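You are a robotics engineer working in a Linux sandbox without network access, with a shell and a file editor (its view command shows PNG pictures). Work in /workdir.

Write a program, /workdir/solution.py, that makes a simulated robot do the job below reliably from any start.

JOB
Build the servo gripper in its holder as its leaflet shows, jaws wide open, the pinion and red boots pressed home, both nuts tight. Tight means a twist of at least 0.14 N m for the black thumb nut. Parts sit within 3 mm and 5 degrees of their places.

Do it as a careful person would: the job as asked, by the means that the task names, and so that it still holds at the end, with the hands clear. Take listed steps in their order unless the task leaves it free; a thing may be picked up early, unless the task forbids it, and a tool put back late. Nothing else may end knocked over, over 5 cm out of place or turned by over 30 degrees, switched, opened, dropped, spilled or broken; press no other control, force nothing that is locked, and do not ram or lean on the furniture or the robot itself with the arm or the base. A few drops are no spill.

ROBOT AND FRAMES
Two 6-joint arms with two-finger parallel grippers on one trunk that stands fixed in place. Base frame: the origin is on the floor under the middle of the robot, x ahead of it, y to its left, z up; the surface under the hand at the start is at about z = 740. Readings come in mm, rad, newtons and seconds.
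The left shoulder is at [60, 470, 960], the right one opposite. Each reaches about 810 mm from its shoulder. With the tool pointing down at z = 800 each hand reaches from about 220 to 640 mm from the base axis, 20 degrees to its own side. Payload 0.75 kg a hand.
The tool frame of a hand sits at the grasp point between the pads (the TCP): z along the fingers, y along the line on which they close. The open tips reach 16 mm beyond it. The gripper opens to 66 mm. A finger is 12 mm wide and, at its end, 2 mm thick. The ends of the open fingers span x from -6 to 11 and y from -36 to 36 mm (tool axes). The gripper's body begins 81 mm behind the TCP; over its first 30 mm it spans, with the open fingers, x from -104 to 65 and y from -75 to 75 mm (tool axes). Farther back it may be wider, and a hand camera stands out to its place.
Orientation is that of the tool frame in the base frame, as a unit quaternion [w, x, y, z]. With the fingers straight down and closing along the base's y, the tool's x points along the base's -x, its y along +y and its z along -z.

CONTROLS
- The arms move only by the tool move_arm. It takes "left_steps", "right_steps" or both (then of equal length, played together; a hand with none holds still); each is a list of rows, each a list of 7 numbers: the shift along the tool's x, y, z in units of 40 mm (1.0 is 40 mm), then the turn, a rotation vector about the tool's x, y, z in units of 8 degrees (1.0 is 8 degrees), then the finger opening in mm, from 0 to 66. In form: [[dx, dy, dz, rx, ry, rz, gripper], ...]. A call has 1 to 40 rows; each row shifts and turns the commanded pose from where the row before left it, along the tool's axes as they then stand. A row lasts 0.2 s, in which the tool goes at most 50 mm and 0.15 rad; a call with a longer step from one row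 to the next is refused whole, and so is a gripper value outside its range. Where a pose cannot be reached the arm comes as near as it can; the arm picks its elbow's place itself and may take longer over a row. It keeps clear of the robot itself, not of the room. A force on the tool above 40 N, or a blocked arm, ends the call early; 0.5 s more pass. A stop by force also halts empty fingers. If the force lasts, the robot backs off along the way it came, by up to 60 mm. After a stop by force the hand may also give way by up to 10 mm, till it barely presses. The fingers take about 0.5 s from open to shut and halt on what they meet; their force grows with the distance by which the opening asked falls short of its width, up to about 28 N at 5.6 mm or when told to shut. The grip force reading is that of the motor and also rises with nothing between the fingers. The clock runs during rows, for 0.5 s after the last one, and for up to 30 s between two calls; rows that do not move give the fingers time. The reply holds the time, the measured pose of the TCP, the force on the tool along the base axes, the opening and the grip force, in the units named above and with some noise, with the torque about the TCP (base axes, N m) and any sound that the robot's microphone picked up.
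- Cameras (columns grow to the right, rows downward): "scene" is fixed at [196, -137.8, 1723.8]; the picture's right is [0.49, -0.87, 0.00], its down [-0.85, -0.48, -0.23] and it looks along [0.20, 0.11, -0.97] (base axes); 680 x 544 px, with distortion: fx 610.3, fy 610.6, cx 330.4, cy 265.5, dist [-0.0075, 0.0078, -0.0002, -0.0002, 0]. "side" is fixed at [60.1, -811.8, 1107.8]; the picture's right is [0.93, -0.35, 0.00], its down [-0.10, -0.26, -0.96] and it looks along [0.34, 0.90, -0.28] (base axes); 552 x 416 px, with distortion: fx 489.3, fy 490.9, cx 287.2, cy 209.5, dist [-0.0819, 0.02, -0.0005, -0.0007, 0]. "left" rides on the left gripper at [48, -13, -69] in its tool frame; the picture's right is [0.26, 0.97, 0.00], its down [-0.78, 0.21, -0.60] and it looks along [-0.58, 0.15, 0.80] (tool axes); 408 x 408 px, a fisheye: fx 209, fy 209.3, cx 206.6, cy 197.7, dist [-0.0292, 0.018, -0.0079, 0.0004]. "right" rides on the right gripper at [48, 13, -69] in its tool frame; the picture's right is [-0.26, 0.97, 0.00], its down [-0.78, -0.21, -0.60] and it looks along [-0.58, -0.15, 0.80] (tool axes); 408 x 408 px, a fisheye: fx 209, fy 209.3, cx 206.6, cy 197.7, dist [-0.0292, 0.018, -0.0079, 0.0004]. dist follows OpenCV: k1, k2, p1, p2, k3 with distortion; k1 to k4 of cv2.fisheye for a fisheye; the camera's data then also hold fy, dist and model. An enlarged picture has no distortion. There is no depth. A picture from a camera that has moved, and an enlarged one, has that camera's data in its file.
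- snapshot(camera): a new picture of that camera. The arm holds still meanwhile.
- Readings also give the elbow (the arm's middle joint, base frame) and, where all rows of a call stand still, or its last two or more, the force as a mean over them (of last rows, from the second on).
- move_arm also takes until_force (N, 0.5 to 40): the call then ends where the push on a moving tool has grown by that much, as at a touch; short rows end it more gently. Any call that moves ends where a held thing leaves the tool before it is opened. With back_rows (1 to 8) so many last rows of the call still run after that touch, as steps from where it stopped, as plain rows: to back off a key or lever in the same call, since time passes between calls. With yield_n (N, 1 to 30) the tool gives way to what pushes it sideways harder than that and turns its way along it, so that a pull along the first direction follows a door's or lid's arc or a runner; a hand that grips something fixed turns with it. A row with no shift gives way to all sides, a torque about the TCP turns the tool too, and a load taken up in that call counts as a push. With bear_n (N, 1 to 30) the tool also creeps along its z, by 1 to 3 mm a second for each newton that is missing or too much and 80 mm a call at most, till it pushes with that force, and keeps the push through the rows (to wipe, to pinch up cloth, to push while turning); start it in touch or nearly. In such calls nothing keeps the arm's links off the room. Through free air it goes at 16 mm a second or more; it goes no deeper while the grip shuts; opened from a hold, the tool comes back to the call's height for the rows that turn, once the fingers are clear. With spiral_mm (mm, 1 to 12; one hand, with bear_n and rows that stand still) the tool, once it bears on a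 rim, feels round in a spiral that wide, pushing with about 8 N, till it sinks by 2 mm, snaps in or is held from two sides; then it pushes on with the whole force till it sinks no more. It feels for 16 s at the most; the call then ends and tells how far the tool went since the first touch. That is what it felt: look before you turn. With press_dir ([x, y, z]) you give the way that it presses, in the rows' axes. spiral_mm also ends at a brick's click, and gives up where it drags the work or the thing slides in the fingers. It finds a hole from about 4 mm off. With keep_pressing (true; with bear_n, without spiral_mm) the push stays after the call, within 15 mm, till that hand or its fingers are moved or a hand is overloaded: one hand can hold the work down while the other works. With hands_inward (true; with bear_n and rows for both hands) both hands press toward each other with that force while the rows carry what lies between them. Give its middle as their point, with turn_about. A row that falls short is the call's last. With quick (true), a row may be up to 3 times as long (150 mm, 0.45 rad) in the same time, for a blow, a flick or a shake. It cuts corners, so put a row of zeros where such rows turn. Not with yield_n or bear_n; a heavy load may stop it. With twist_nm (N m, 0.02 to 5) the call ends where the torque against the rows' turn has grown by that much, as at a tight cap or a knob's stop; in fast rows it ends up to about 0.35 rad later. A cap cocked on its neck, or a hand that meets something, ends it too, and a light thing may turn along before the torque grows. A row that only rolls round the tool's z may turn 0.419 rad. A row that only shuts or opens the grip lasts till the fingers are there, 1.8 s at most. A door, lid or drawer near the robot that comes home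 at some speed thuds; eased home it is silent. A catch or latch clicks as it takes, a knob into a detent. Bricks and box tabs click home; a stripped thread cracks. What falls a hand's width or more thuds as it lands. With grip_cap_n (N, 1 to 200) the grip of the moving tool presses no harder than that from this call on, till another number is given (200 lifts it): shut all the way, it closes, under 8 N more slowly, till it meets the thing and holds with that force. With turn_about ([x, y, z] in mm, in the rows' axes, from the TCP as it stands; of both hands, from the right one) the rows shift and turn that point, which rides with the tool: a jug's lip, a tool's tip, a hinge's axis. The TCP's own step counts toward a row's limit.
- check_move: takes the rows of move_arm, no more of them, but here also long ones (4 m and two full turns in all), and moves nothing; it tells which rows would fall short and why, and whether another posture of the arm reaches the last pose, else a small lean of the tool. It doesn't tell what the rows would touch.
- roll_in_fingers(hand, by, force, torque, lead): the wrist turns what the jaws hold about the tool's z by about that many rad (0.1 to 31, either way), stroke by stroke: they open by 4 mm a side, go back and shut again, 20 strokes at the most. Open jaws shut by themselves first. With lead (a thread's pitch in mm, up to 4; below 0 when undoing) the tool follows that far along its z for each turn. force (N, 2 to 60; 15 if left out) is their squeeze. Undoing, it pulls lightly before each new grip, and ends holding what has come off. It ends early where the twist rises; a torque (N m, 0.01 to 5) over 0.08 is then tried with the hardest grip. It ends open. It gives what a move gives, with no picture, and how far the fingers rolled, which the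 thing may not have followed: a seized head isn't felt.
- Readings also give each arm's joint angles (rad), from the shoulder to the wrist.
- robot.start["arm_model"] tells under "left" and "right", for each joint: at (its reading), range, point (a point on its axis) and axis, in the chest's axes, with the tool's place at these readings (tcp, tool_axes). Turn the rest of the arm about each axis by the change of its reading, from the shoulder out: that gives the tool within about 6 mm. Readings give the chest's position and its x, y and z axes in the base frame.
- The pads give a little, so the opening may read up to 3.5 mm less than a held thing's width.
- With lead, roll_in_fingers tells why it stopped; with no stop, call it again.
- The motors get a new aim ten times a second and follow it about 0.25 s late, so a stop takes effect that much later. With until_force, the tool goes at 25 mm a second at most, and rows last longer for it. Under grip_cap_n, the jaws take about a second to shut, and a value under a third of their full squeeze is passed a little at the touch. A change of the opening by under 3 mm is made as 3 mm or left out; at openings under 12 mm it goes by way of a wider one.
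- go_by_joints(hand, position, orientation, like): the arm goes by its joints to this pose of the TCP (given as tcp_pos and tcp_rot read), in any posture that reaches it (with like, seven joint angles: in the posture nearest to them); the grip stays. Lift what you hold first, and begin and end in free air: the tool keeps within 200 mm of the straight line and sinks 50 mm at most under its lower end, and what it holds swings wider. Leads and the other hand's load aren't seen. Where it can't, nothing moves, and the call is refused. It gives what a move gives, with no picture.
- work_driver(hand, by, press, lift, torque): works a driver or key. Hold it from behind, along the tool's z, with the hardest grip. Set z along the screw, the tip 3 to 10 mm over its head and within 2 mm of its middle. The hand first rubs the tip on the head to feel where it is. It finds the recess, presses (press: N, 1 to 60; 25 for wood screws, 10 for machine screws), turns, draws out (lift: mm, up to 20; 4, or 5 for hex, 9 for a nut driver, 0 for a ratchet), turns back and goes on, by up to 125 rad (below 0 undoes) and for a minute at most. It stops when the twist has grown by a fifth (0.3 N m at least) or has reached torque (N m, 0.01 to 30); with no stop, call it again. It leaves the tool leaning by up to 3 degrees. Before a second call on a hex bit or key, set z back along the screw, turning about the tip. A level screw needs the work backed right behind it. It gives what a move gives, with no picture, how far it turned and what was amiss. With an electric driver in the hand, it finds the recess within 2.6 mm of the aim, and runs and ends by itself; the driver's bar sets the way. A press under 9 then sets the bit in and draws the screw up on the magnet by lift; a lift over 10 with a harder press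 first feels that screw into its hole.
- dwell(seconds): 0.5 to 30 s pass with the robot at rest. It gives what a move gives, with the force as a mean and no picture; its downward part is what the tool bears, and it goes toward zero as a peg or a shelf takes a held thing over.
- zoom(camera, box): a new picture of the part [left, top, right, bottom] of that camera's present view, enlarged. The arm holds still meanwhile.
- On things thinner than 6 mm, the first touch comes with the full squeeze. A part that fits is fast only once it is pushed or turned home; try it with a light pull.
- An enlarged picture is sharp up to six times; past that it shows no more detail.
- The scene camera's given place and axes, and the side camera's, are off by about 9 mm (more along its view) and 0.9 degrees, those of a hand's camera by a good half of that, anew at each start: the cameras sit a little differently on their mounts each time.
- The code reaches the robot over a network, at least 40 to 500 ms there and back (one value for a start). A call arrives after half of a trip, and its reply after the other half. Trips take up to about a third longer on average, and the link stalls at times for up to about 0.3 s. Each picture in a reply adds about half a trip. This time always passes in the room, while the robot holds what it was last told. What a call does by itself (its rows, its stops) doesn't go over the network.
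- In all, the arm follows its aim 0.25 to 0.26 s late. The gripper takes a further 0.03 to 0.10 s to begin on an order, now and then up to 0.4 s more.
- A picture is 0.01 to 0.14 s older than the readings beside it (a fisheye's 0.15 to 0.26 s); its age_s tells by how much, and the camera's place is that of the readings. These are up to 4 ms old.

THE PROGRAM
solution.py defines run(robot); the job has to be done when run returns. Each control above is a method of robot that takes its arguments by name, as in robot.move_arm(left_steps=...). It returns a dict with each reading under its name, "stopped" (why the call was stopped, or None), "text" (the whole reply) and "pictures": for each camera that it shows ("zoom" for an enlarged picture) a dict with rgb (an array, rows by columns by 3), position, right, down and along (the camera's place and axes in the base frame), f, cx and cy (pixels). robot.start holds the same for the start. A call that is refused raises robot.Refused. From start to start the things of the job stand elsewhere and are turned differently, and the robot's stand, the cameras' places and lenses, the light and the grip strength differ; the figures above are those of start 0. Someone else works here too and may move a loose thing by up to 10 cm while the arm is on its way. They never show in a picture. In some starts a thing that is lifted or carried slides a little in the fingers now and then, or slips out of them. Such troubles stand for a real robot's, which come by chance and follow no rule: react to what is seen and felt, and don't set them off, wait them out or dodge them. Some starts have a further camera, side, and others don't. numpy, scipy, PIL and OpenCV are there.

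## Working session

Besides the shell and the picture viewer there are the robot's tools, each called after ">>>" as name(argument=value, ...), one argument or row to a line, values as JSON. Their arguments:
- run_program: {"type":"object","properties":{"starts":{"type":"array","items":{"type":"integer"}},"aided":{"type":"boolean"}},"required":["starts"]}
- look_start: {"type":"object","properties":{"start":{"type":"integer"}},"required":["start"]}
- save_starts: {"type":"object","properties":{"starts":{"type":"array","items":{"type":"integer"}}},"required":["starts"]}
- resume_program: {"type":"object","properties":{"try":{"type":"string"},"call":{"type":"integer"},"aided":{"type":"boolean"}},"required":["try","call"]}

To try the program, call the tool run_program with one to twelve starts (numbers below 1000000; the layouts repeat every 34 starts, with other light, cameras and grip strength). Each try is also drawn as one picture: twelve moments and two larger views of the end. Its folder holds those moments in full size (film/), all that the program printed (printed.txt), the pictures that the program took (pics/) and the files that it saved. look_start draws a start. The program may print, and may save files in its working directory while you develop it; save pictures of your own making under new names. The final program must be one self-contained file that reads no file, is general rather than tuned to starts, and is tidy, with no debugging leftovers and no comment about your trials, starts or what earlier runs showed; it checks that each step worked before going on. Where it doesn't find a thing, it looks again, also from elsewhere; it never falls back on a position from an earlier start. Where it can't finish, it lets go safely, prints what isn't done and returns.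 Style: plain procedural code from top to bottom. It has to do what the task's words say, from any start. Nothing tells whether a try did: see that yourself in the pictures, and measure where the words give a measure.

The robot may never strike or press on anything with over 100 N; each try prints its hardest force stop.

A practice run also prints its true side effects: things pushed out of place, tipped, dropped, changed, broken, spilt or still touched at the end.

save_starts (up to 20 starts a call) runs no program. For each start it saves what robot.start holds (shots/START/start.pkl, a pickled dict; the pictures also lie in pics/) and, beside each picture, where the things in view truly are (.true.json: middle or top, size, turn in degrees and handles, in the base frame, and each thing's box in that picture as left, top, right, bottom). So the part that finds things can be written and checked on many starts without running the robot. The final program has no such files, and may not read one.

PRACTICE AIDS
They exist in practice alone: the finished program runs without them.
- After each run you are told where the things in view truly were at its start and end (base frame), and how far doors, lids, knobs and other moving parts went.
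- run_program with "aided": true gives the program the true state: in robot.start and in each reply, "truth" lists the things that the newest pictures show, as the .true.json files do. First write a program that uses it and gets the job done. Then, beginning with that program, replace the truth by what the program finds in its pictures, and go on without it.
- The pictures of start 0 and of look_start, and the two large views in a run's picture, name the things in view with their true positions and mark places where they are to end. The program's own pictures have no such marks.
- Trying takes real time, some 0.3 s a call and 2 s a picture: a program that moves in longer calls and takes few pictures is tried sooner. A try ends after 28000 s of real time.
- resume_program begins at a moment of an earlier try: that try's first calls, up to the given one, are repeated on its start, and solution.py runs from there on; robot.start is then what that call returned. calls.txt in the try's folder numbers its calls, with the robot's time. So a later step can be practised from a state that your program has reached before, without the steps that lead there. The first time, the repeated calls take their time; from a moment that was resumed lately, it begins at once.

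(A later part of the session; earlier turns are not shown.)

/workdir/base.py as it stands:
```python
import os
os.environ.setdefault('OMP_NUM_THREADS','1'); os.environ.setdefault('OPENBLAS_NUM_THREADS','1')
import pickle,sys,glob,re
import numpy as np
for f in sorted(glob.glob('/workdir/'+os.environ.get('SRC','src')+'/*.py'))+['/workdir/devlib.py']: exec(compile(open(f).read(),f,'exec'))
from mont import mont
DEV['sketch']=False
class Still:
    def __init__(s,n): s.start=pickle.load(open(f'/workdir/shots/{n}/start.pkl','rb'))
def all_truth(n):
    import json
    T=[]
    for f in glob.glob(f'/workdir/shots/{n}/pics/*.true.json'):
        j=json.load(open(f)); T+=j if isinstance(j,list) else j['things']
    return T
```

```bash
cd /workdir && ls && wc -l src/*.py && head -50 solution.py && diff -r src src_045 | head -150
```

```text
__pycache__
base.py
build.py
dev0.py
dev_solution.py
devlib.py
drv_full.py
e1.py
e2.py
e3.py
e4.py
e5.py
ed.py
exp_boot.py
exp_drag.py
exp_go.py
exp_nut.py
fake.py
final.py
final_039.py
fm.py
kin0.py
lay.py
lay2.py
lg.sh
lib0.py
lint.py
meas.py
mont.py
pic.py
pics
plot.py
pm.py
rec.py
rect.py
replay.py
runs
shots
show.py
solution.py
src
src_026
src_027
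src_028
src_029
src_031
src_033
src_034
src_035
src_037
src_039
src_045
start0
stat1.py
stress.py
t1.py
t10.py
t11.py
t12.py
t13.py
t14.py
t15.py
t16.py
t17.py
t18.py
t19.py
t2.py
t20.py
t21.py
t22.py
t23.py
t24.py
t25.py
t26.py
t27.py
t28.py
t29.py
t3.py
t30.py
t31.py
t32.py
t33.py
t4.py
t40.py
t41.py
t42.py
t43.py
t44.py
t45.py
t46.py
t47.py
t48.py
t49.py
t5.py
t50.py
t51.py
t52.py
t53.py
t54.py
t55.py
t56.py
t57.py
t58.py
t59.py
t6.py
t60.py
t61.py
t62.py
t63.py
t64.py
t65.py
t66.py
t67.py
t68.py
t69.py
t7.py
t70.py
t71.py
t72.py
t73.py
t74.py
t75.py
t76.py
t77.py
t78.py
t79.py
t8.py
t80.py
t81.py
t82.py
t83.py
t84.py
t85.py
t86.py
t87.py
t88.py
t89.py
t9.py
t90.py
t91.py
t92.py
t93.py
t94.py
t95.py
t96.py
t97.py
t98.py
v
zm.py
    98 src/a_geometry.py
   111 src/b_shapes.py
   135 src/c_models.py
   196 src/d_vision.py
    65 src/e_arm.py
   228 src/f_calibration.py
   295 src/g_motion.py
   331 src/h_planning.py
   490 src/i_survey.py
   278 src/j_handling.py
   364 src/k_steps.py
   152 src/l_nuts.py
   142 src/m_run.py
  2885 total
import sys; sys.path.insert(0,'/workdir')
from base import *
import base
def body(robot):
    work = start_work(robot)
    work["parts"] = [{"kind": kind, "state": "loose", "pose": None, "last": None, "height": 6.0} for kind, _ in STEPS]
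    set_up(work)
    checkpoint(work,'set up')
    for attempt in range(2):
        survey(work)
        note('NUTS',truth('nut'))
        if not fetch_early(work): break
    free_hands(work); make_room(work)
def run(robot):
    DEV['sketch']=True
    dev_run(robot,body)
diff -r src/h_planning.py src_045/h_planning.py
16c16
< TIGHT_COST, DETOUR_COST, FAILURE_COST, TURN_COST = 4.0, 4.0, 3.0, 0.1
---
> TIGHT_COST, DETOUR_COST, FAILURE_COST = 4.0, 4.0, 3.0
161c161
<     costs, best = posture_cost(arm, tools, lenient) + TURN_COST * (np.arange(len(tools)) > 0), (np.inf, pose)
---
>     costs, best = posture_cost(arm, tools, lenient), (np.inf, pose)
diff -r src/j_handling.py src_045/j_handling.py
27c27
<     kind, shape, before = arm["holds"]["kind"], held_shape(arm), shift(-arm["felt"]) @ arm["in hand"]
---
>     kind, shape, before = arm["holds"]["kind"], held_shape(arm), arm["in hand"]
49,50c49
<     arm["in hand"] = shift(arm["felt"]) @ about(shift(TIP), from_six(best["six"])) @ before
<     arm["best found"] = best["found"]
---
>     arm["in hand"], arm["best found"] = about(shift(TIP), from_six(best["six"])) @ before, best["found"]
115c114
<             arm.update({"holds": part, "width": width, "grasp": grasp, "best found": 0.0, "felt": np.zeros(3),
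---
>             arm.update({"holds": part, "width": width, "grasp": grasp, "best found": 0.0,
204,207c203
<     """The arm, its tool's pose and the shift that best draw a part to that arm's side; or None.
< 
<     The fingertips bear on the hind half of a flat top, and hook behind any other.
<     """
---
>     """The arm, its tool's pose and the shift that best draw a part to that arm's side by its top; or None."""
210,211c206
<     top = corners[corners[:, 2] > corners[:, 2].max() - 1.5]
<     behind, under = (1.5, 0.0) if np.ptp(top[:, :2], axis=0).min() > 12 else (11.0, 3.0)
---
>     top = corners[corners[:, 2] > corners[:, 2].max() - 1.5].mean(axis=0)
213,216c208,210
<              for heading in range(-90, 91, 5) for lean in range(15, 64, 2) for roll in range(0, 360, 10)]
<     on_top = shift(top.mean(axis=0) - under * UP) @ np.array(
<         [turned @ shift(-fingers[np.argmin(fingers @ turned[2, :3])]) for turned in turns])
<     on_top = on_top[(on_top[:, 2, :3] @ HAND_CORNERS.T + on_top[:, 2, 3:]).min(axis=1) > table_height(work) + 14]
---
>              for heading in range(-90, 91, 5) for lean in range(15, 61, 3) for roll in range(0, 360, 20)]
>     tools = np.array([shift(top) @ turned @ shift(-fingers[np.argmin(fingers @ turned[2, :3])]) for turned in turns])
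>     tools = tools[(tools[:, 2, :3] @ HAND_CORNERS.T + tools[:, 2, 3:]).min(axis=1) > table_height(work) + 14]
219c213
<         tools, way = shift(0, arm["way"] * behind, 0) @ on_top, np.array([0, -arm["way"] * DRAG_LENGTH, 0])
---
>         way = np.array([0, -arm["way"] * DRAG_LENGTH, 0])
221d214
<         costs += (tools[:, 2, 1] / 0.1) ** 2
diff -r src/k_steps.py src_045/k_steps.py
7,9d6
< # How high over its seat a nut stands on its stud: with the stud's tip in its hole, and on its rim.
< NUT_ON_STUD = (6.2, 7.1)
< 
173,182d169
< def feel_distance(work, arm, seat):
<     """The camera judges poorly how far off a held nut is. Its known height as it rests on the stud tells better."""
<     height = seat_miss(work, arm, seat)[2]
<     sight = middle_of("nut", arm["in hand"]) - true_mount(work, arm)[:3, 3]
<     felt = sight * (np.clip(height, *NUT_ON_STUD) - height) / (true_tool(work, arm)[2, :3] @ sight)
<     if np.linalg.norm(felt) < 4:
<         arm["felt"], arm["in hand"] = arm["felt"] + felt, shift(felt) @ arm["in hand"]
<     note("felt", felt.round(1), "height %.1f" % height)  #D
< 
< 
222d208
<                 feel_distance(work, arm, seat)
```

```bash
cd /workdir && sed -n 195,278p src/j_handling.py && cat build.py && python3 build.py && ls -la base.py dev_solution.py final.py
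```

```text
        arm["bound"], spot = False, None
    let_go(work, arm, max(arm["width"], arm["grasp"]["width"] - 1))
    part.update(state="loose", pose=spot)
    sure = seen and (part["kind"], arm["grasp"]["use"]) != ("boot", "askew")
    if not sure or look_at_part(work, arm["hand"], part, 3, 6) is None:
        lose(part)


def plan_drag(work, part):
    """The arm, its tool's pose and the shift that best draw a part to that arm's side; or None.

    The fingertips bear on the hind half of a flat top, and hook behind any other.
    """
    bodies, fingers = obstacles(work, but=part), finger_points(0)
    corners = apply(part["pose"], SHAPES[part["kind"]]["corners"])
    top = corners[corners[:, 2] > corners[:, 2].max() - 1.5]
    behind, under = (1.5, 0.0) if np.ptp(top[:, :2], axis=0).min() > 12 else (11.0, 3.0)
    turns = [tool_along(heading * DEG, lean * DEG) @ turn_z(roll * DEG)
             for heading in range(-90, 91, 5) for lean in range(15, 64, 2) for roll in range(0, 360, 10)]
    on_top = shift(top.mean(axis=0) - under * UP) @ np.array(
        [turned @ shift(-fingers[np.argmin(fingers @ turned[2, :3])]) for turned in turns])
    on_top = on_top[(on_top[:, 2, :3] @ HAND_CORNERS.T + on_top[:, 2, 3:]).min(axis=1) > table_height(work) + 14]
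    best = (np.inf, None)
    for arm in work["arms"].values():
        tools, way = shift(0, arm["way"] * behind, 0) @ on_top, np.array([0, -arm["way"] * DRAG_LENGTH, 0])
        costs = sum(posture_cost(arm, shift(end - DRAG_DEPTH * UP) @ tools, True) for end in (0 * way, way))
        costs += (tools[:, 2, 1] / 0.1) ** 2
        for k in np.argsort(costs):
            if costs[k] >= best[0]:
                break
            along = [shift(share * way - DRAG_DEPTH / 2 * UP) @ tools[k] for share in (0, 0.3, 0.6, 1)]
            finger_room, hand_room = (clearance(bodies, np.vstack([apply(pose, points) for pose in along]), enough)
                                      for points, enough in ((fingers, 6), (HAND_POINTS, 18)))
            cost = costs[k] + ((6 - finger_room) / 2) ** 2 + ((18 - hand_room) / 5) ** 2
            if finger_room > 1 and hand_room > 3.5 and cost < best[0]:
                best = (cost, (arm, tools[k], way))
    note("drag", part["kind"], "%.1f" % best[0], best[1] and (best[1][0]["hand"], describe({"pose": best[1][1]})))  #D
    return best[1]


def drag_out(work, part):
    """Draw a part that no grasp gets at sideways, under the shut fingertips. Tells whether there was room to try."""
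    drag = plan_drag(work, part)
    if drag is None:
        return False
    (arm, tool, way), middle = drag, middle_of(part["kind"], part["pose"])
    make_room(work, arm)
    travel(work, arm, within_reach(arm, lifted(tool, LOOK_HEIGHT)), WIDE_OPEN)
    if all(look_at_part(work, arm["hand"], part, mm, 3) is not None for mm in (5, 1.5)):
        tool = shift(middle_of(part["kind"], part["pose"]) - middle) @ tool
        glide(work, arm, lifted(tool, 24), 6.0, 0)
        if settle(work, arm, lifted(tool, 4), (10, 0)):
            arm["bound"] = True
            sink(work, arm, tool, (-DRAG_DEPTH,))
            peek(work, "drag", middle)  #D
            follow(work, arm, straight(arm, tool, shift(way) @ tool, 4.0) + pressing_lead(arm, DRAG_FORCE))
            note("dragged", miss(work, arm, shift(way) @ tool)[0].round(1), arm["force"].round())  #D
            peek(work, "dragged", middle + way)  #D
            ease_off(work, arm)
            arm["bound"] = False
        glide(work, arm, within_reach(arm, lifted(true_tool(work, arm), 30)), 8.0)
    lose(part)
    return True


def free_hands(work):
    """After a slip or a failed try: set down what the fingers still pinch, and go clear."""
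    for arm in work["arms"].values():
        while arm["holds"]:
            part, arm["width"] = arm["holds"], 0.0
            try:
                ease_off(work, arm)
                arm["bound"] = False
                if set_grip(work, arm, 0, 3) > 1.0:
                    arm["width"] = arm["opening"]
                    glide(work, arm, within_reach(arm, lifted(true_tool(work, arm), 25)), 6.0)
                    set_down(work, arm)
                else:
                    arm["holds"] = None
                    lose(part)
            except Slipped:
                continue
        arm["bound"] = False
        rise(work, arm)
"""src/*.py -> final.py (no development lines)"""
import glob,re,sys
parts=[]
for f in sorted(glob.glob('/workdir/src/*.py')):
    s=''.join(l for l in open(f) if not l.rstrip().endswith('#D'))
    parts.append(s.strip('\n'))
s='\n\n\n'.join(parts)+'\n'
open('/workdir/final.py','w').write(s)
compile(s,'final.py','exec')
for w in ('note(','sketch(','peek(','truth','DEV','pickle','open(','checkpoint'):
    for i,l in enumerate(s.split('\n')):
        if re.search(r'(?<![\w_])'+re.escape(w),l): print('LEFT',i+1,l)
print(len(s.split('\n')),'lines; over 120:',sum(len(l)>120 for l in s.split('\n')))
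2834 lines; over 120: 0
-rw-r--r-- 1 agent agent    626 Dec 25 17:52 base.py
-rw-r--r-- 1 agent agent    140 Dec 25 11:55 dev_solution.py
-rw-r--r-- 1 agent agent 136773 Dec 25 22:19 final.py
```

>>> run_program(
  starts=[60,94,128,162,196,230],
  aided=true,
)

```text
start 60: the program ran to its end; ended at 190 s after 107 calls; force stops 0; side effects: none; picture: runs/048_start60/film.png
truly, at the start (base frame, mm): gripper servo middle [632.0, -167.0, 761.0], turned -170.0 degrees; guide plate middle [522.0, 118.0, 746.0], turned -80.0 degrees; gripper cover middle [432.0, -108.0, 744.0], turned -115.0 degrees; rack jaw middle [320.0, 47.0, 765.0], turned 159.0 degrees; rack jaw middle [336.0, -85.0, 765.0], turned -80.0 degrees; pinion middle [396.0, 16.0, 752.0], turned 86.0 degrees; finger boot middle [345.0, 127.0, 749.0], turned -165.0 degrees; black thumb nut middle [604.0, -99.0, 748.0], turned 170.0 degrees; finger boot middle [338.0, -169.0, 749.0], turned -139.0 degrees; black thumb nut middle [628.0, 15.0, 748.0], turned -116.0 degrees; battery middle [336.0, -275.0, 747.0], turned -93.0 degrees; battery middle [378.0, -275.0, 747.0], turned -86.0 degrees; yellow gear motor middle [455.0, -275.0, 751.0], turned -90.0 degrees; rover wheel middle [456.0, -355.0, 771.0], turned 0.0 degrees; gripper housing middle [535.0, -5.0, 778.0], turned -90.0 degrees; bumper middle [353.0, -385.0, 749.0], turned -96.0 degrees
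truly, at the end (base frame, mm): gripper servo middle [632.0, -167.0, 761.0], turned -170.0 degrees; guide plate middle [522.0, 118.0, 746.0], turned -80.0 degrees; gripper cover middle [432.0, -108.0, 744.0], turned -115.0 degrees; rack jaw middle [320.0, 47.0, 765.0], turned 159.0 degrees; rack jaw middle [336.0, -85.0, 765.0], turned -80.0 degrees; pinion middle [396.0, 16.0, 752.0], turned 86.0 degrees; finger boot middle [345.0, 127.0, 749.0], turned -165.0 degrees; black thumb nut middle [604.0, -99.0, 748.0], turned 170.0 degrees; finger boot middle [338.0, -169.0, 749.0], turned -139.0 degrees; black thumb nut middle [294.0, -2.0, 750.0], turned -11.0 degrees; spacer sleeve middle [360.0, -470.0, 754.0], turned 90.0 degrees; spacer sleeve middle [366.0, -520.0, 754.0], turned 90.0 degrees; bumper middle [353.0, -385.0, 749.0], turned -96.0 degrees; spacer sleeve middle [360.0, -570.0, 754.0], turned 90.0 degrees; rover wheel middle [456.0, -355.0, 771.0], turned 0.0 degrees; battery middle [336.0, -275.0, 747.0], turned -93.0 degrees

start 94: the program ran to its end; ended at 153 s after 76 calls; force stops 0; side effects: none; picture: runs/048_start94/film.png
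truly, at the start (base frame, mm): gripper servo middle [632.0, -168.0, 761.0], turned -171.0 degrees; guide plate middle [522.0, 118.0, 746.0], turned -80.0 degrees; gripper cover middle [432.0, -109.0, 744.0], turned -115.0 degrees; rack jaw middle [320.0, 47.0, 765.0], turned 159.0 degrees; rack jaw middle [336.0, -85.0, 765.0], turned -80.0 degrees; pinion middle [396.0, 16.0, 752.0], turned 86.0 degrees; finger boot middle [345.0, 127.0, 749.0], turned -165.0 degrees; black thumb nut middle [604.0, -100.0, 748.0], turned 170.0 degrees; finger boot middle [338.0, -169.0, 749.0], turned -139.0 degrees; black thumb nut middle [628.0, 15.0, 748.0], turned -116.0 degrees; rover wheel middle [456.0, -355.0, 771.0], turned 0.0 degrees; yellow gear motor middle [455.0, -275.0, 751.0], turned -90.0 degrees; battery middle [378.0, -275.0, 747.0], turned -86.0 degrees; battery middle [336.0, -275.0, 747.0], turned -93.0 degrees; bumper middle [353.0, -385.0, 749.0], turned -96.0 degrees; controller deck middle [596.0, -296.0, 750.0], turned -93.0 degrees
truly, at the end (base frame, mm): gripper servo middle [632.0, -168.0, 761.0], turned -171.0 degrees; guide plate middle [522.0, 118.0, 746.0], turned -80.0 degrees; gripper cover middle [432.0, -109.0, 744.0], turned -115.0 degrees; rack jaw middle [320.0, 47.0, 765.0], turned 159.0 degrees; rack jaw middle [336.0, -85.0, 765.0], turned -80.0 degrees; pinion middle [396.0, 16.0, 752.0], turned 86.0 degrees; finger boot middle [345.0, 127.0, 749.0], turned -165.0 degrees; black thumb nut middle [604.0, -100.0, 748.0], turned 170.0 degrees; finger boot middle [338.0, -169.0, 749.0], turned -139.0 degrees; black thumb nut middle [629.0, 56.0, 750.0], turned -119.0 degrees; spacer sleeve middle [360.0, -470.0, 754.0], turned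 90.0 degrees; spacer sleeve middle [366.0, -520.0, 754.0], turned 90.0 degrees; bumper middle [353.0, -385.0, 749.0], turned -96.0 degrees; spacer sleeve middle [360.0, -570.0, 754.0], turned 90.0 degrees; rover wheel middle [456.0, -355.0, 771.0], turned 0.0 degrees; battery middle [336.0, -275.0, 747.0], turned -93.0 degrees

start 128: the program ran to its end; ended at 165 s after 89 calls; force stops 0; side effects: none; picture: runs/048_start128/film.png
truly, at the start (base frame, mm): gripper servo middle [632.0, -168.0, 761.0], turned -171.0 degrees; guide plate middle [522.0, 118.0, 746.0], turned -80.0 degrees; gripper cover middle [432.0, -109.0, 744.0], turned -115.0 degrees; rack jaw middle [320.0, 47.0, 765.0], turned 159.0 degrees; rack jaw middle [336.0, -85.0, 765.0], turned -80.0 degrees; pinion middle [396.0, 16.0, 752.0], turned 86.0 degrees; finger boot middle [345.0, 127.0, 749.0], turned -165.0 degrees; black thumb nut middle [604.0, -100.0, 748.0], turned 170.0 degrees; finger boot middle [338.0, -169.0, 749.0], turned -139.0 degrees; black thumb nut middle [628.0, 15.0, 748.0], turned -116.0 degrees; battery middle [378.0, -275.0, 747.0], turned -86.0 degrees; battery middle [336.0, -275.0, 747.0], turned -93.0 degrees; gripper housing middle [535.0, -5.0, 778.0], turned -90.0 degrees; rover wheel middle [456.0, -355.0, 771.0], turned 0.0 degrees; yellow gear motor middle [455.0, -275.0, 751.0], turned -90.0 degrees; bumper middle [353.0, -385.0, 749.0], turned -96.0 degrees
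truly, at the end (base frame, mm): gripper servo middle [632.0, -168.0, 761.0], turned -171.0 degrees; guide plate middle [522.0, 118.0, 746.0], turned -80.0 degrees; gripper cover middle [432.0, -109.0, 744.0], turned -115.0 degrees; rack jaw middle [320.0, 47.0, 765.0], turned 159.0 degrees; rack jaw middle [336.0, -85.0, 765.0], turned -80.0 degrees; pinion middle [396.0, 16.0, 752.0], turned 86.0 degrees; finger boot middle [345.0, 127.0, 749.0], turned -165.0 degrees; black thumb nut middle [604.0, -100.0, 748.0], turned 170.0 degrees; finger boot middle [338.0, -169.0, 749.0], turned -139.0 degrees; black thumb nut middle [626.0, 65.0, 750.0], turned -120.0 degrees; spacer sleeve middle [360.0, -470.0, 754.0], turned 90.0 degrees; spacer sleeve middle [366.0, -520.0, 754.0], turned 90.0 degrees; bumper middle [353.0, -385.0, 749.0], turned -96.0 degrees; spacer sleeve middle [360.0, -570.0, 754.0], turned 90.0 degrees; rover wheel middle [456.0, -355.0, 771.0], turned 0.0 degrees; battery middle [336.0, -275.0, 747.0], turned -93.0 degrees

start 162: the program ran to its end; ended at 135 s after 80 calls; force stops 0; side effects: none; picture: runs/048_start162/film.png
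truly, at the start (base frame, mm): gripper servo middle [632.0, -167.0, 761.0], turned -170.0 degrees; guide plate middle [522.0, 118.0, 746.0], turned -80.0 degrees; gripper cover middle [432.0, -108.0, 744.0], turned -115.0 degrees; rack jaw middle [320.0, 47.0, 765.0], turned 159.0 degrees; rack jaw middle [336.0, -85.0, 765.0], turned -80.0 degrees; pinion middle [396.0, 16.0, 752.0], turned 86.0 degrees; finger boot middle [345.0, 127.0, 749.0], turned -165.0 degrees; black thumb nut middle [604.0, -99.0, 748.0], turned 170.0 degrees; finger boot middle [338.0, -169.0, 749.0], turned -139.0 degrees; black thumb nut middle [628.0, 15.0, 748.0], turned -116.0 degrees; battery middle [336.0, -275.0, 747.0], turned -93.0 degrees; battery middle [378.0, -275.0, 747.0], turned -86.0 degrees; yellow gear motor middle [455.0, -275.0, 751.0], turned -90.0 degrees; rover wheel middle [456.0, -355.0, 771.0], turned 0.0 degrees; bumper middle [353.0, -385.0, 749.0], turned -96.0 degrees; gripper housing middle [535.0, -5.0, 778.0], turned -90.0 degrees
truly, at the end (base frame, mm): gripper servo middle [632.0, -167.0, 761.0], turned -170.0 degrees; guide plate middle [522.0, 118.0, 746.0], turned -80.0 degrees; gripper cover middle [432.0, -108.0, 744.0], turned -115.0 degrees; rack jaw middle [320.0, 47.0, 765.0], turned 159.0 degrees; rack jaw middle [336.0, -85.0, 765.0], turned -80.0 degrees; pinion middle [396.0, 16.0, 752.0], turned 86.0 degrees; finger boot middle [345.0, 127.0, 749.0], turned -165.0 degrees; black thumb nut middle [604.0, -99.0, 748.0], turned 170.0 degrees; finger boot middle [338.0, -169.0, 749.0], turned -139.0 degrees; black thumb nut middle [627.0, 56.0, 750.0], turned -119.0 degrees; spacer sleeve middle [360.0, -470.0, 754.0], turned 90.0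 degrees; spacer sleeve middle [366.0, -520.0, 754.0], turned 90.0 degrees; bumper middle [353.0, -385.0, 749.0], turned -96.0 degrees; spacer sleeve middle [360.0, -570.0, 754.0], turned 90.0 degrees; rover wheel middle [456.0, -355.0, 771.0], turned 0.0 degrees; battery middle [336.0, -275.0, 747.0], turned -93.0 degrees

start 196: the program ran to its end; ended at 147 s after 81 calls; force stops 0; side effects: none; picture: runs/048_start196/film.png
truly, at the start (base frame, mm): gripper servo middle [632.0, -168.0, 761.0], turned -171.0 degrees; guide plate middle [522.0, 118.0, 746.0], turned -80.0 degrees; gripper cover middle [432.0, -109.0, 744.0], turned -115.0 degrees; rack jaw middle [320.0, 47.0, 765.0], turned 159.0 degrees; rack jaw middle [336.0, -85.0, 765.0], turned -80.0 degrees; pinion middle [396.0, 16.0, 752.0], turned 86.0 degrees; finger boot middle [345.0, 127.0, 749.0], turned -165.0 degrees; black thumb nut middle [604.0, -100.0, 748.0], turned 170.0 degrees; finger boot middle [338.0, -169.0, 749.0], turned -139.0 degrees; black thumb nut middle [628.0, 15.0, 748.0], turned -116.0 degrees; battery middle [336.0, -275.0, 747.0], turned -93.0 degrees; battery middle [378.0, -275.0, 747.0], turned -86.0 degrees; yellow gear motor middle [455.0, -275.0, 751.0], turned -90.0 degrees; rover wheel middle [456.0, -355.0, 771.0], turned 0.0 degrees; bumper middle [353.0, -385.0, 749.0], turned -96.0 degrees; gripper housing middle [535.0, -5.0, 778.0], turned -90.0 degrees
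truly, at the end (base frame, mm): gripper servo middle [632.0, -168.0, 761.0], turned -171.0 degrees; guide plate middle [522.0, 118.0, 746.0], turned -80.0 degrees; gripper cover middle [432.0, -109.0, 744.0], turned -115.0 degrees; rack jaw middle [320.0, 47.0, 765.0], turned 159.0 degrees; rack jaw middle [336.0, -85.0, 765.0], turned -80.0 degrees; pinion middle [396.0, 16.0, 752.0], turned 86.0 degrees; finger boot middle [345.0, 127.0, 749.0], turned -165.0 degrees; black thumb nut middle [604.0, -100.0, 748.0], turned 170.0 degrees; finger boot middle [338.0, -169.0, 749.0], turned -139.0 degrees; black thumb nut middle [628.0, 68.0, 750.0], turned -121.0 degrees; spacer sleeve middle [360.0, -470.0, 754.0], turned 90.0 degrees; spacer sleeve middle [366.0, -520.0, 754.0], turned 90.0 degrees; bumper middle [353.0, -385.0, 749.0], turned -96.0 degrees; spacer sleeve middle [360.0, -570.0, 754.0], turned 90.0 degrees; rover wheel middle [456.0, -355.0, 771.0], turned 0.0 degrees; battery middle [336.0, -275.0, 747.0], turned -93.0 degrees

start 230: the program ran to its end; ended at 137 s after 78 calls; force stops 0; side effects: none; picture: runs/048_start230/film.png
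truly, at the start (base frame, mm): gripper servo middle [632.0, -168.0, 761.0], turned -171.0 degrees; guide plate middle [522.0, 118.0, 746.0], turned -80.0 degrees; gripper cover middle [432.0, -109.0, 744.0], turned -115.0 degrees; rack jaw middle [320.0, 47.0, 765.0], turned 159.0 degrees; rack jaw middle [336.0, -85.0, 765.0], turned -80.0 degrees; pinion middle [396.0, 16.0, 752.0], turned 86.0 degrees; finger boot middle [345.0, 127.0, 749.0], turned -165.0 degrees; black thumb nut middle [604.0, -100.0, 748.0], turned 170.0 degrees; finger boot middle [338.0, -169.0, 749.0], turned -139.0 degrees; black thumb nut middle [628.0, 15.0, 748.0], turned -116.0 degrees; battery middle [336.0, -275.0, 747.0], turned -93.0 degrees; battery middle [378.0, -275.0, 747.0], turned -86.0 degrees; yellow gear motor middle [455.0, -275.0, 751.0], turned -90.0 degrees; rover wheel middle [456.0, -355.0, 771.0], turned 0.0 degrees; bumper middle [353.0, -385.0, 749.0], turned -96.0 degrees; gripper housing middle [535.0, -5.0, 778.0], turned -90.0 degrees
truly, at the end (base frame, mm): gripper servo middle [632.0, -168.0, 761.0], turned -171.0 degrees; guide plate middle [522.0, 118.0, 746.0], turned -80.0 degrees; gripper cover middle [432.0, -109.0, 744.0], turned -115.0 degrees; rack jaw middle [320.0, 47.0, 765.0], turned 159.0 degrees; rack jaw middle [336.0, -85.0, 765.0], turned -80.0 degrees; pinion middle [396.0, 16.0, 752.0], turned 86.0 degrees; finger boot middle [345.0, 127.0, 749.0], turned -165.0 degrees; black thumb nut middle [604.0, -100.0, 748.0], turned 170.0 degrees; finger boot middle [338.0, -169.0, 749.0], turned -139.0 degrees; black thumb nut middle [628.0, 59.0, 750.0], turned -118.0 degrees; spacer sleeve middle [360.0, -470.0, 754.0], turned 90.0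 degrees; spacer sleeve middle [366.0, -520.0, 754.0], turned 90.0 degrees; bumper middle [353.0, -385.0, 749.0], turned -96.0 degrees; spacer sleeve middle [360.0, -570.0, 754.0], turned 90.0 degrees; rover wheel middle [456.0, -355.0, 771.0], turned 0.0 degrees; battery middle [336.0, -275.0, 747.0], turned -93.0 degrees
```

```bash
cd /workdir && for s in 60 94 128 162 196 230; do echo == $s; grep -E "drag|NUTS|FAILED|Error|early|plan" runs/048_start$s/log.txt | cut -c1-210 | head -14; done; sed -n '/^def fetch_early/,/^def /p' src/*.py
```

```text
== 60
59 113 NUTS [([604.0, -99.0, 748.0], 170.0, 0, [740.0, 756.0]), ([628.0, 15.0, 748.0], -116.0, 0, [740.0, 756.0])]
59 113 plan nut part inf seat 0.5 direct inf best inf left build at [0. 0. 8.] z [0. 0. -1.] x [-1. 0. -0.] None
59 113 drag nut 5.7 ('left', 'at [627. 21. 759.] z [0.41 -0.58 -0.71] x [-0.41 0.58 -0.71]')
70 136 dragged [4.7 -1.1 6.9] [16. -8. -8.]
80 144 NUTS [([604.0, -99.0, 748.0], 170.0, 0, [740.0, 756.0]), ([623.0, 53.0, 750.0], -136.0, 54, [734.0, 767.0])]
80 144 plan nut part 1.9 seat 0.5 direct 102.7 best 7.6 left build at [0. 0. 11.] z [0.57 0. -0.82] x [-0.82 0. -0.57] (1, array([410. , 90. , 738.8, 0. , 0. , 0. ]))
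== 94
57 119 NUTS [([604.0, -100.0, 748.0], 170.0, 0, [740.0, 756.0]), ([628.0, 15.0, 748.0], -116.0, 0, [740.0, 756.0])]
57 119 plan nut part inf seat 0.5 direct inf best inf left build at [0. 0. 8.] z [0. 0. -1.] x [-1. 0. -0.] None
57 119 drag nut 5.8 ('left', 'at [629. 18. 758.] z [0.41 -0.58 -0.71] x [-0.41 0.58 -0.71]')
66 140 dragged [2.4 0.7 6.7] [16. -8. -9.]
76 149 NUTS [([604.0, -100.0, 748.0], 170.0, 0, [740.0, 756.0]), ([629.0, 56.0, 750.0], -119.0, 54, [735.0, 765.0])]
== 128
62 113 NUTS [([604.0, -100.0, 748.0], 170.0, 0, [740.0, 756.0]), ([628.0, 15.0, 748.0], -116.0, 0, [740.0, 756.0])]
62 113 plan nut part inf seat 0.6 direct inf best inf left build at [0. 0. 8.] z [0. 0. -1.] x [-1. 0. -0.] None
62 113 drag nut 6.5 ('left', 'at [630. 9. 759.] z [0.41 -0.58 -0.71] x [-0.41 0.58 -0.71]')
71 133 dragged [2.2 -1.4 3.3] [13. -6. -6.]
88 155 NUTS [([604.0, -100.0, 748.0], 170.0, 0, [740.0, 756.0]), ([626.0, 65.0, 750.0], -120.0, 54, [735.0, 765.0])]
== 162
60 106 NUTS [([604.0, -99.0, 748.0], 170.0, 0, [740.0, 756.0]), ([628.0, 15.0, 748.0], -116.0, 0, [740.0, 756.0])]
60 106 plan nut part inf seat 0.5 direct inf best inf left build at [0. 0. 8.] z [0. 0. -1.] x [-1. 0. -0.] None
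60 106 drag nut 5.8 ('left', 'at [629. 16. 759.] z [0.41 -0.58 -0.71] x [-0.41 0.58 -0.71]')
70 126 dragged [4.9 1.6 7.4] [15. -8. -9.]
80 133 NUTS [([604.0, -99.0, 748.0], 170.0, 0, [740.0, 756.0]), ([627.0, 56.0, 750.0], -119.0, 54, [735.0, 765.0])]
== 196
59 113 NUTS [([604.0, -100.0, 748.0], 170.0, 0, [740.0, 756.0]), ([628.0, 15.0, 748.0], -116.0, 0, [740.0, 756.0])]
59 113 plan nut part inf seat 0.5 direct inf best inf left build at [0. 0. 8.] z [0. 0. -1.] x [-1. 0. -0.] None
59 113 drag nut 5.9 ('left', 'at [628. 20. 759.] z [0.41 -0.58 -0.71] x [-0.41 0.58 -0.71]')
71 136 dragged [0.7 -1.8 1.8] [13. -6. -4.]
81 144 NUTS [([604.0, -100.0, 748.0], 170.0, 0, [740.0, 756.0]), ([628.0, 68.0, 750.0], -121.0, 54, [735.0, 765.0])]
== 230
58 103 NUTS [([604.0, -100.0, 748.0], 170.0, 0, [740.0, 756.0]), ([628.0, 15.0, 748.0], -116.0, 0, [740.0, 756.0])]
58 103 plan nut part inf seat 0.5 direct inf best inf left build at [0. 0. 8.] z [0. 0. -1.] x [-1. 0. -0.] None
58 103 drag nut 5.7 ('left', 'at [626. 17. 759.] z [0.41 -0.58 -0.71] x [-0.41 0.58 -0.71]')
68 127 dragged [3.5 -0.2 8.2] [16. -8. -8.]
78 135 NUTS [([604.0, -100.0, 748.0], 170.0, 0, [740.0, 756.0]), ([628.0, 59.0, 750.0], -118.0, 54, [735.0, 765.0])]
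def fetch_early(work):
    """Bring forward each part behind the holder that will be hard to get at once more is built."""
    loose = [part for part in work["parts"] if part["state"] == "loose" and part["pose"] is not None]
    for part in loose:
        x, y, _ = middle_of(part["kind"], part["pose"]) - holder_pose(work)[:3, 3]
        if x > -20 and abs(y) < 170:
            number = max(number for number, (kind, _) in enumerate(STEPS) if kind == part["kind"])
            built_by_then = [{"kind": kind, "state": "built", "seat": seat} for kind, seat in STEPS[:number]]
            cost = pick_costs(dict(work, parts=loose + built_by_then), part).min()
            note("later", part["kind"], (round(x), round(y)), "%.1f" % cost)  #D
            if cost > TIGHT_COST + 0.5 and cost >= pick_costs(work, part).min() + 2:
                if move_part(work, [part], STEPS[number][1], detour=True):
                    return True
    return False


def part_in(work, kind, seat):
```

```bash
cd /workdir && for s in 60 94 128 162 196 230; do echo == $s; grep -E "later|END" runs/048_start$s/log.txt | cut -c1-160 | head -14; done
```

```text
== 60
59 113 later servo (99, -162) 0.3
59 113 later plate (-14, 123) 0.0
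59 113 later nut (70, -94) 1.0
59 113 later nut (92, 21) inf
80 144 later servo (98, -162) 0.3
80 144 later plate (-14, 123) 0.0
80 144 later nut (69, -94) 1.0
80 144 later nut (87, 59) 10.8
107 190 END cpu 42
== 94
57 119 later servo (99, -162) 0.3
57 119 later plate (-14, 123) 0.0
57 119 later nut (70, -94) 1.0
57 119 later nut (93, 21) inf
76 149 later servo (98, -161) 0.3
76 149 later plate (-15, 123) 0.0
76 149 later nut (69, -94) 1.0
76 149 later nut (94, 63) 3.7
76 149 END cpu 36
== 128
62 113 later servo (96, -163) 0.3
62 113 later plate (-12, 123) 0.0
62 113 later nut (68, -95) 1.0
62 113 later nut (93, 19) inf
88 155 later servo (96, -163) 0.2
88 155 later plate (-13, 123) 0.0
88 155 later nut (68, -95) 1.0
88 155 later nut (91, 69) 5.1
89 164 END cpu 43
== 162
60 106 later servo (99, -161) 0.3
60 106 later plate (-15, 123) 0.0
60 106 later nut (70, -94) 1.0
60 106 later nut (92, 21) inf
80 133 later servo (99, -161) 0.3
80 133 later plate (-16, 123) 0.0
80 133 later nut (69, -94) 1.0
80 133 later nut (91, 63) 3.2
80 133 END cpu 38
== 196
59 113 later servo (100, -161) 0.3
59 113 later plate (-16, 123) 0.0
59 113 later nut (70, -93) 1.0
59 113 later nut (92, 22) inf
81 144 later servo (99, -160) 0.3
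81 144 later plate (-16, 123) 0.0
81 144 later nut (70, -93) 1.0
81 144 later nut (91, 76) 2.2
81 144 END cpu 37
== 230
58 103 later servo (98, -162) 0.3
58 103 later plate (-14, 123) 0.0
58 103 later nut (70, -94) 1.0
58 103 later nut (92, 21) inf
78 135 later servo (98, -162) 0.2
78 135 later plate (-15, 123) 0.0
78 135 later nut (69, -94) 0.9
78 135 later nut (93, 66) 2.8
78 135 END cpu 37
```

```bash
cd /workdir && cp -r src src_049 && cp dev_solution.py solution.py && cat solution.py
```

```text
import sys; sys.path.insert(0,'/workdir')
from base import *
import base
def run(robot):
    DEV['sketch']=True
    dev_run(robot,base.run)
```

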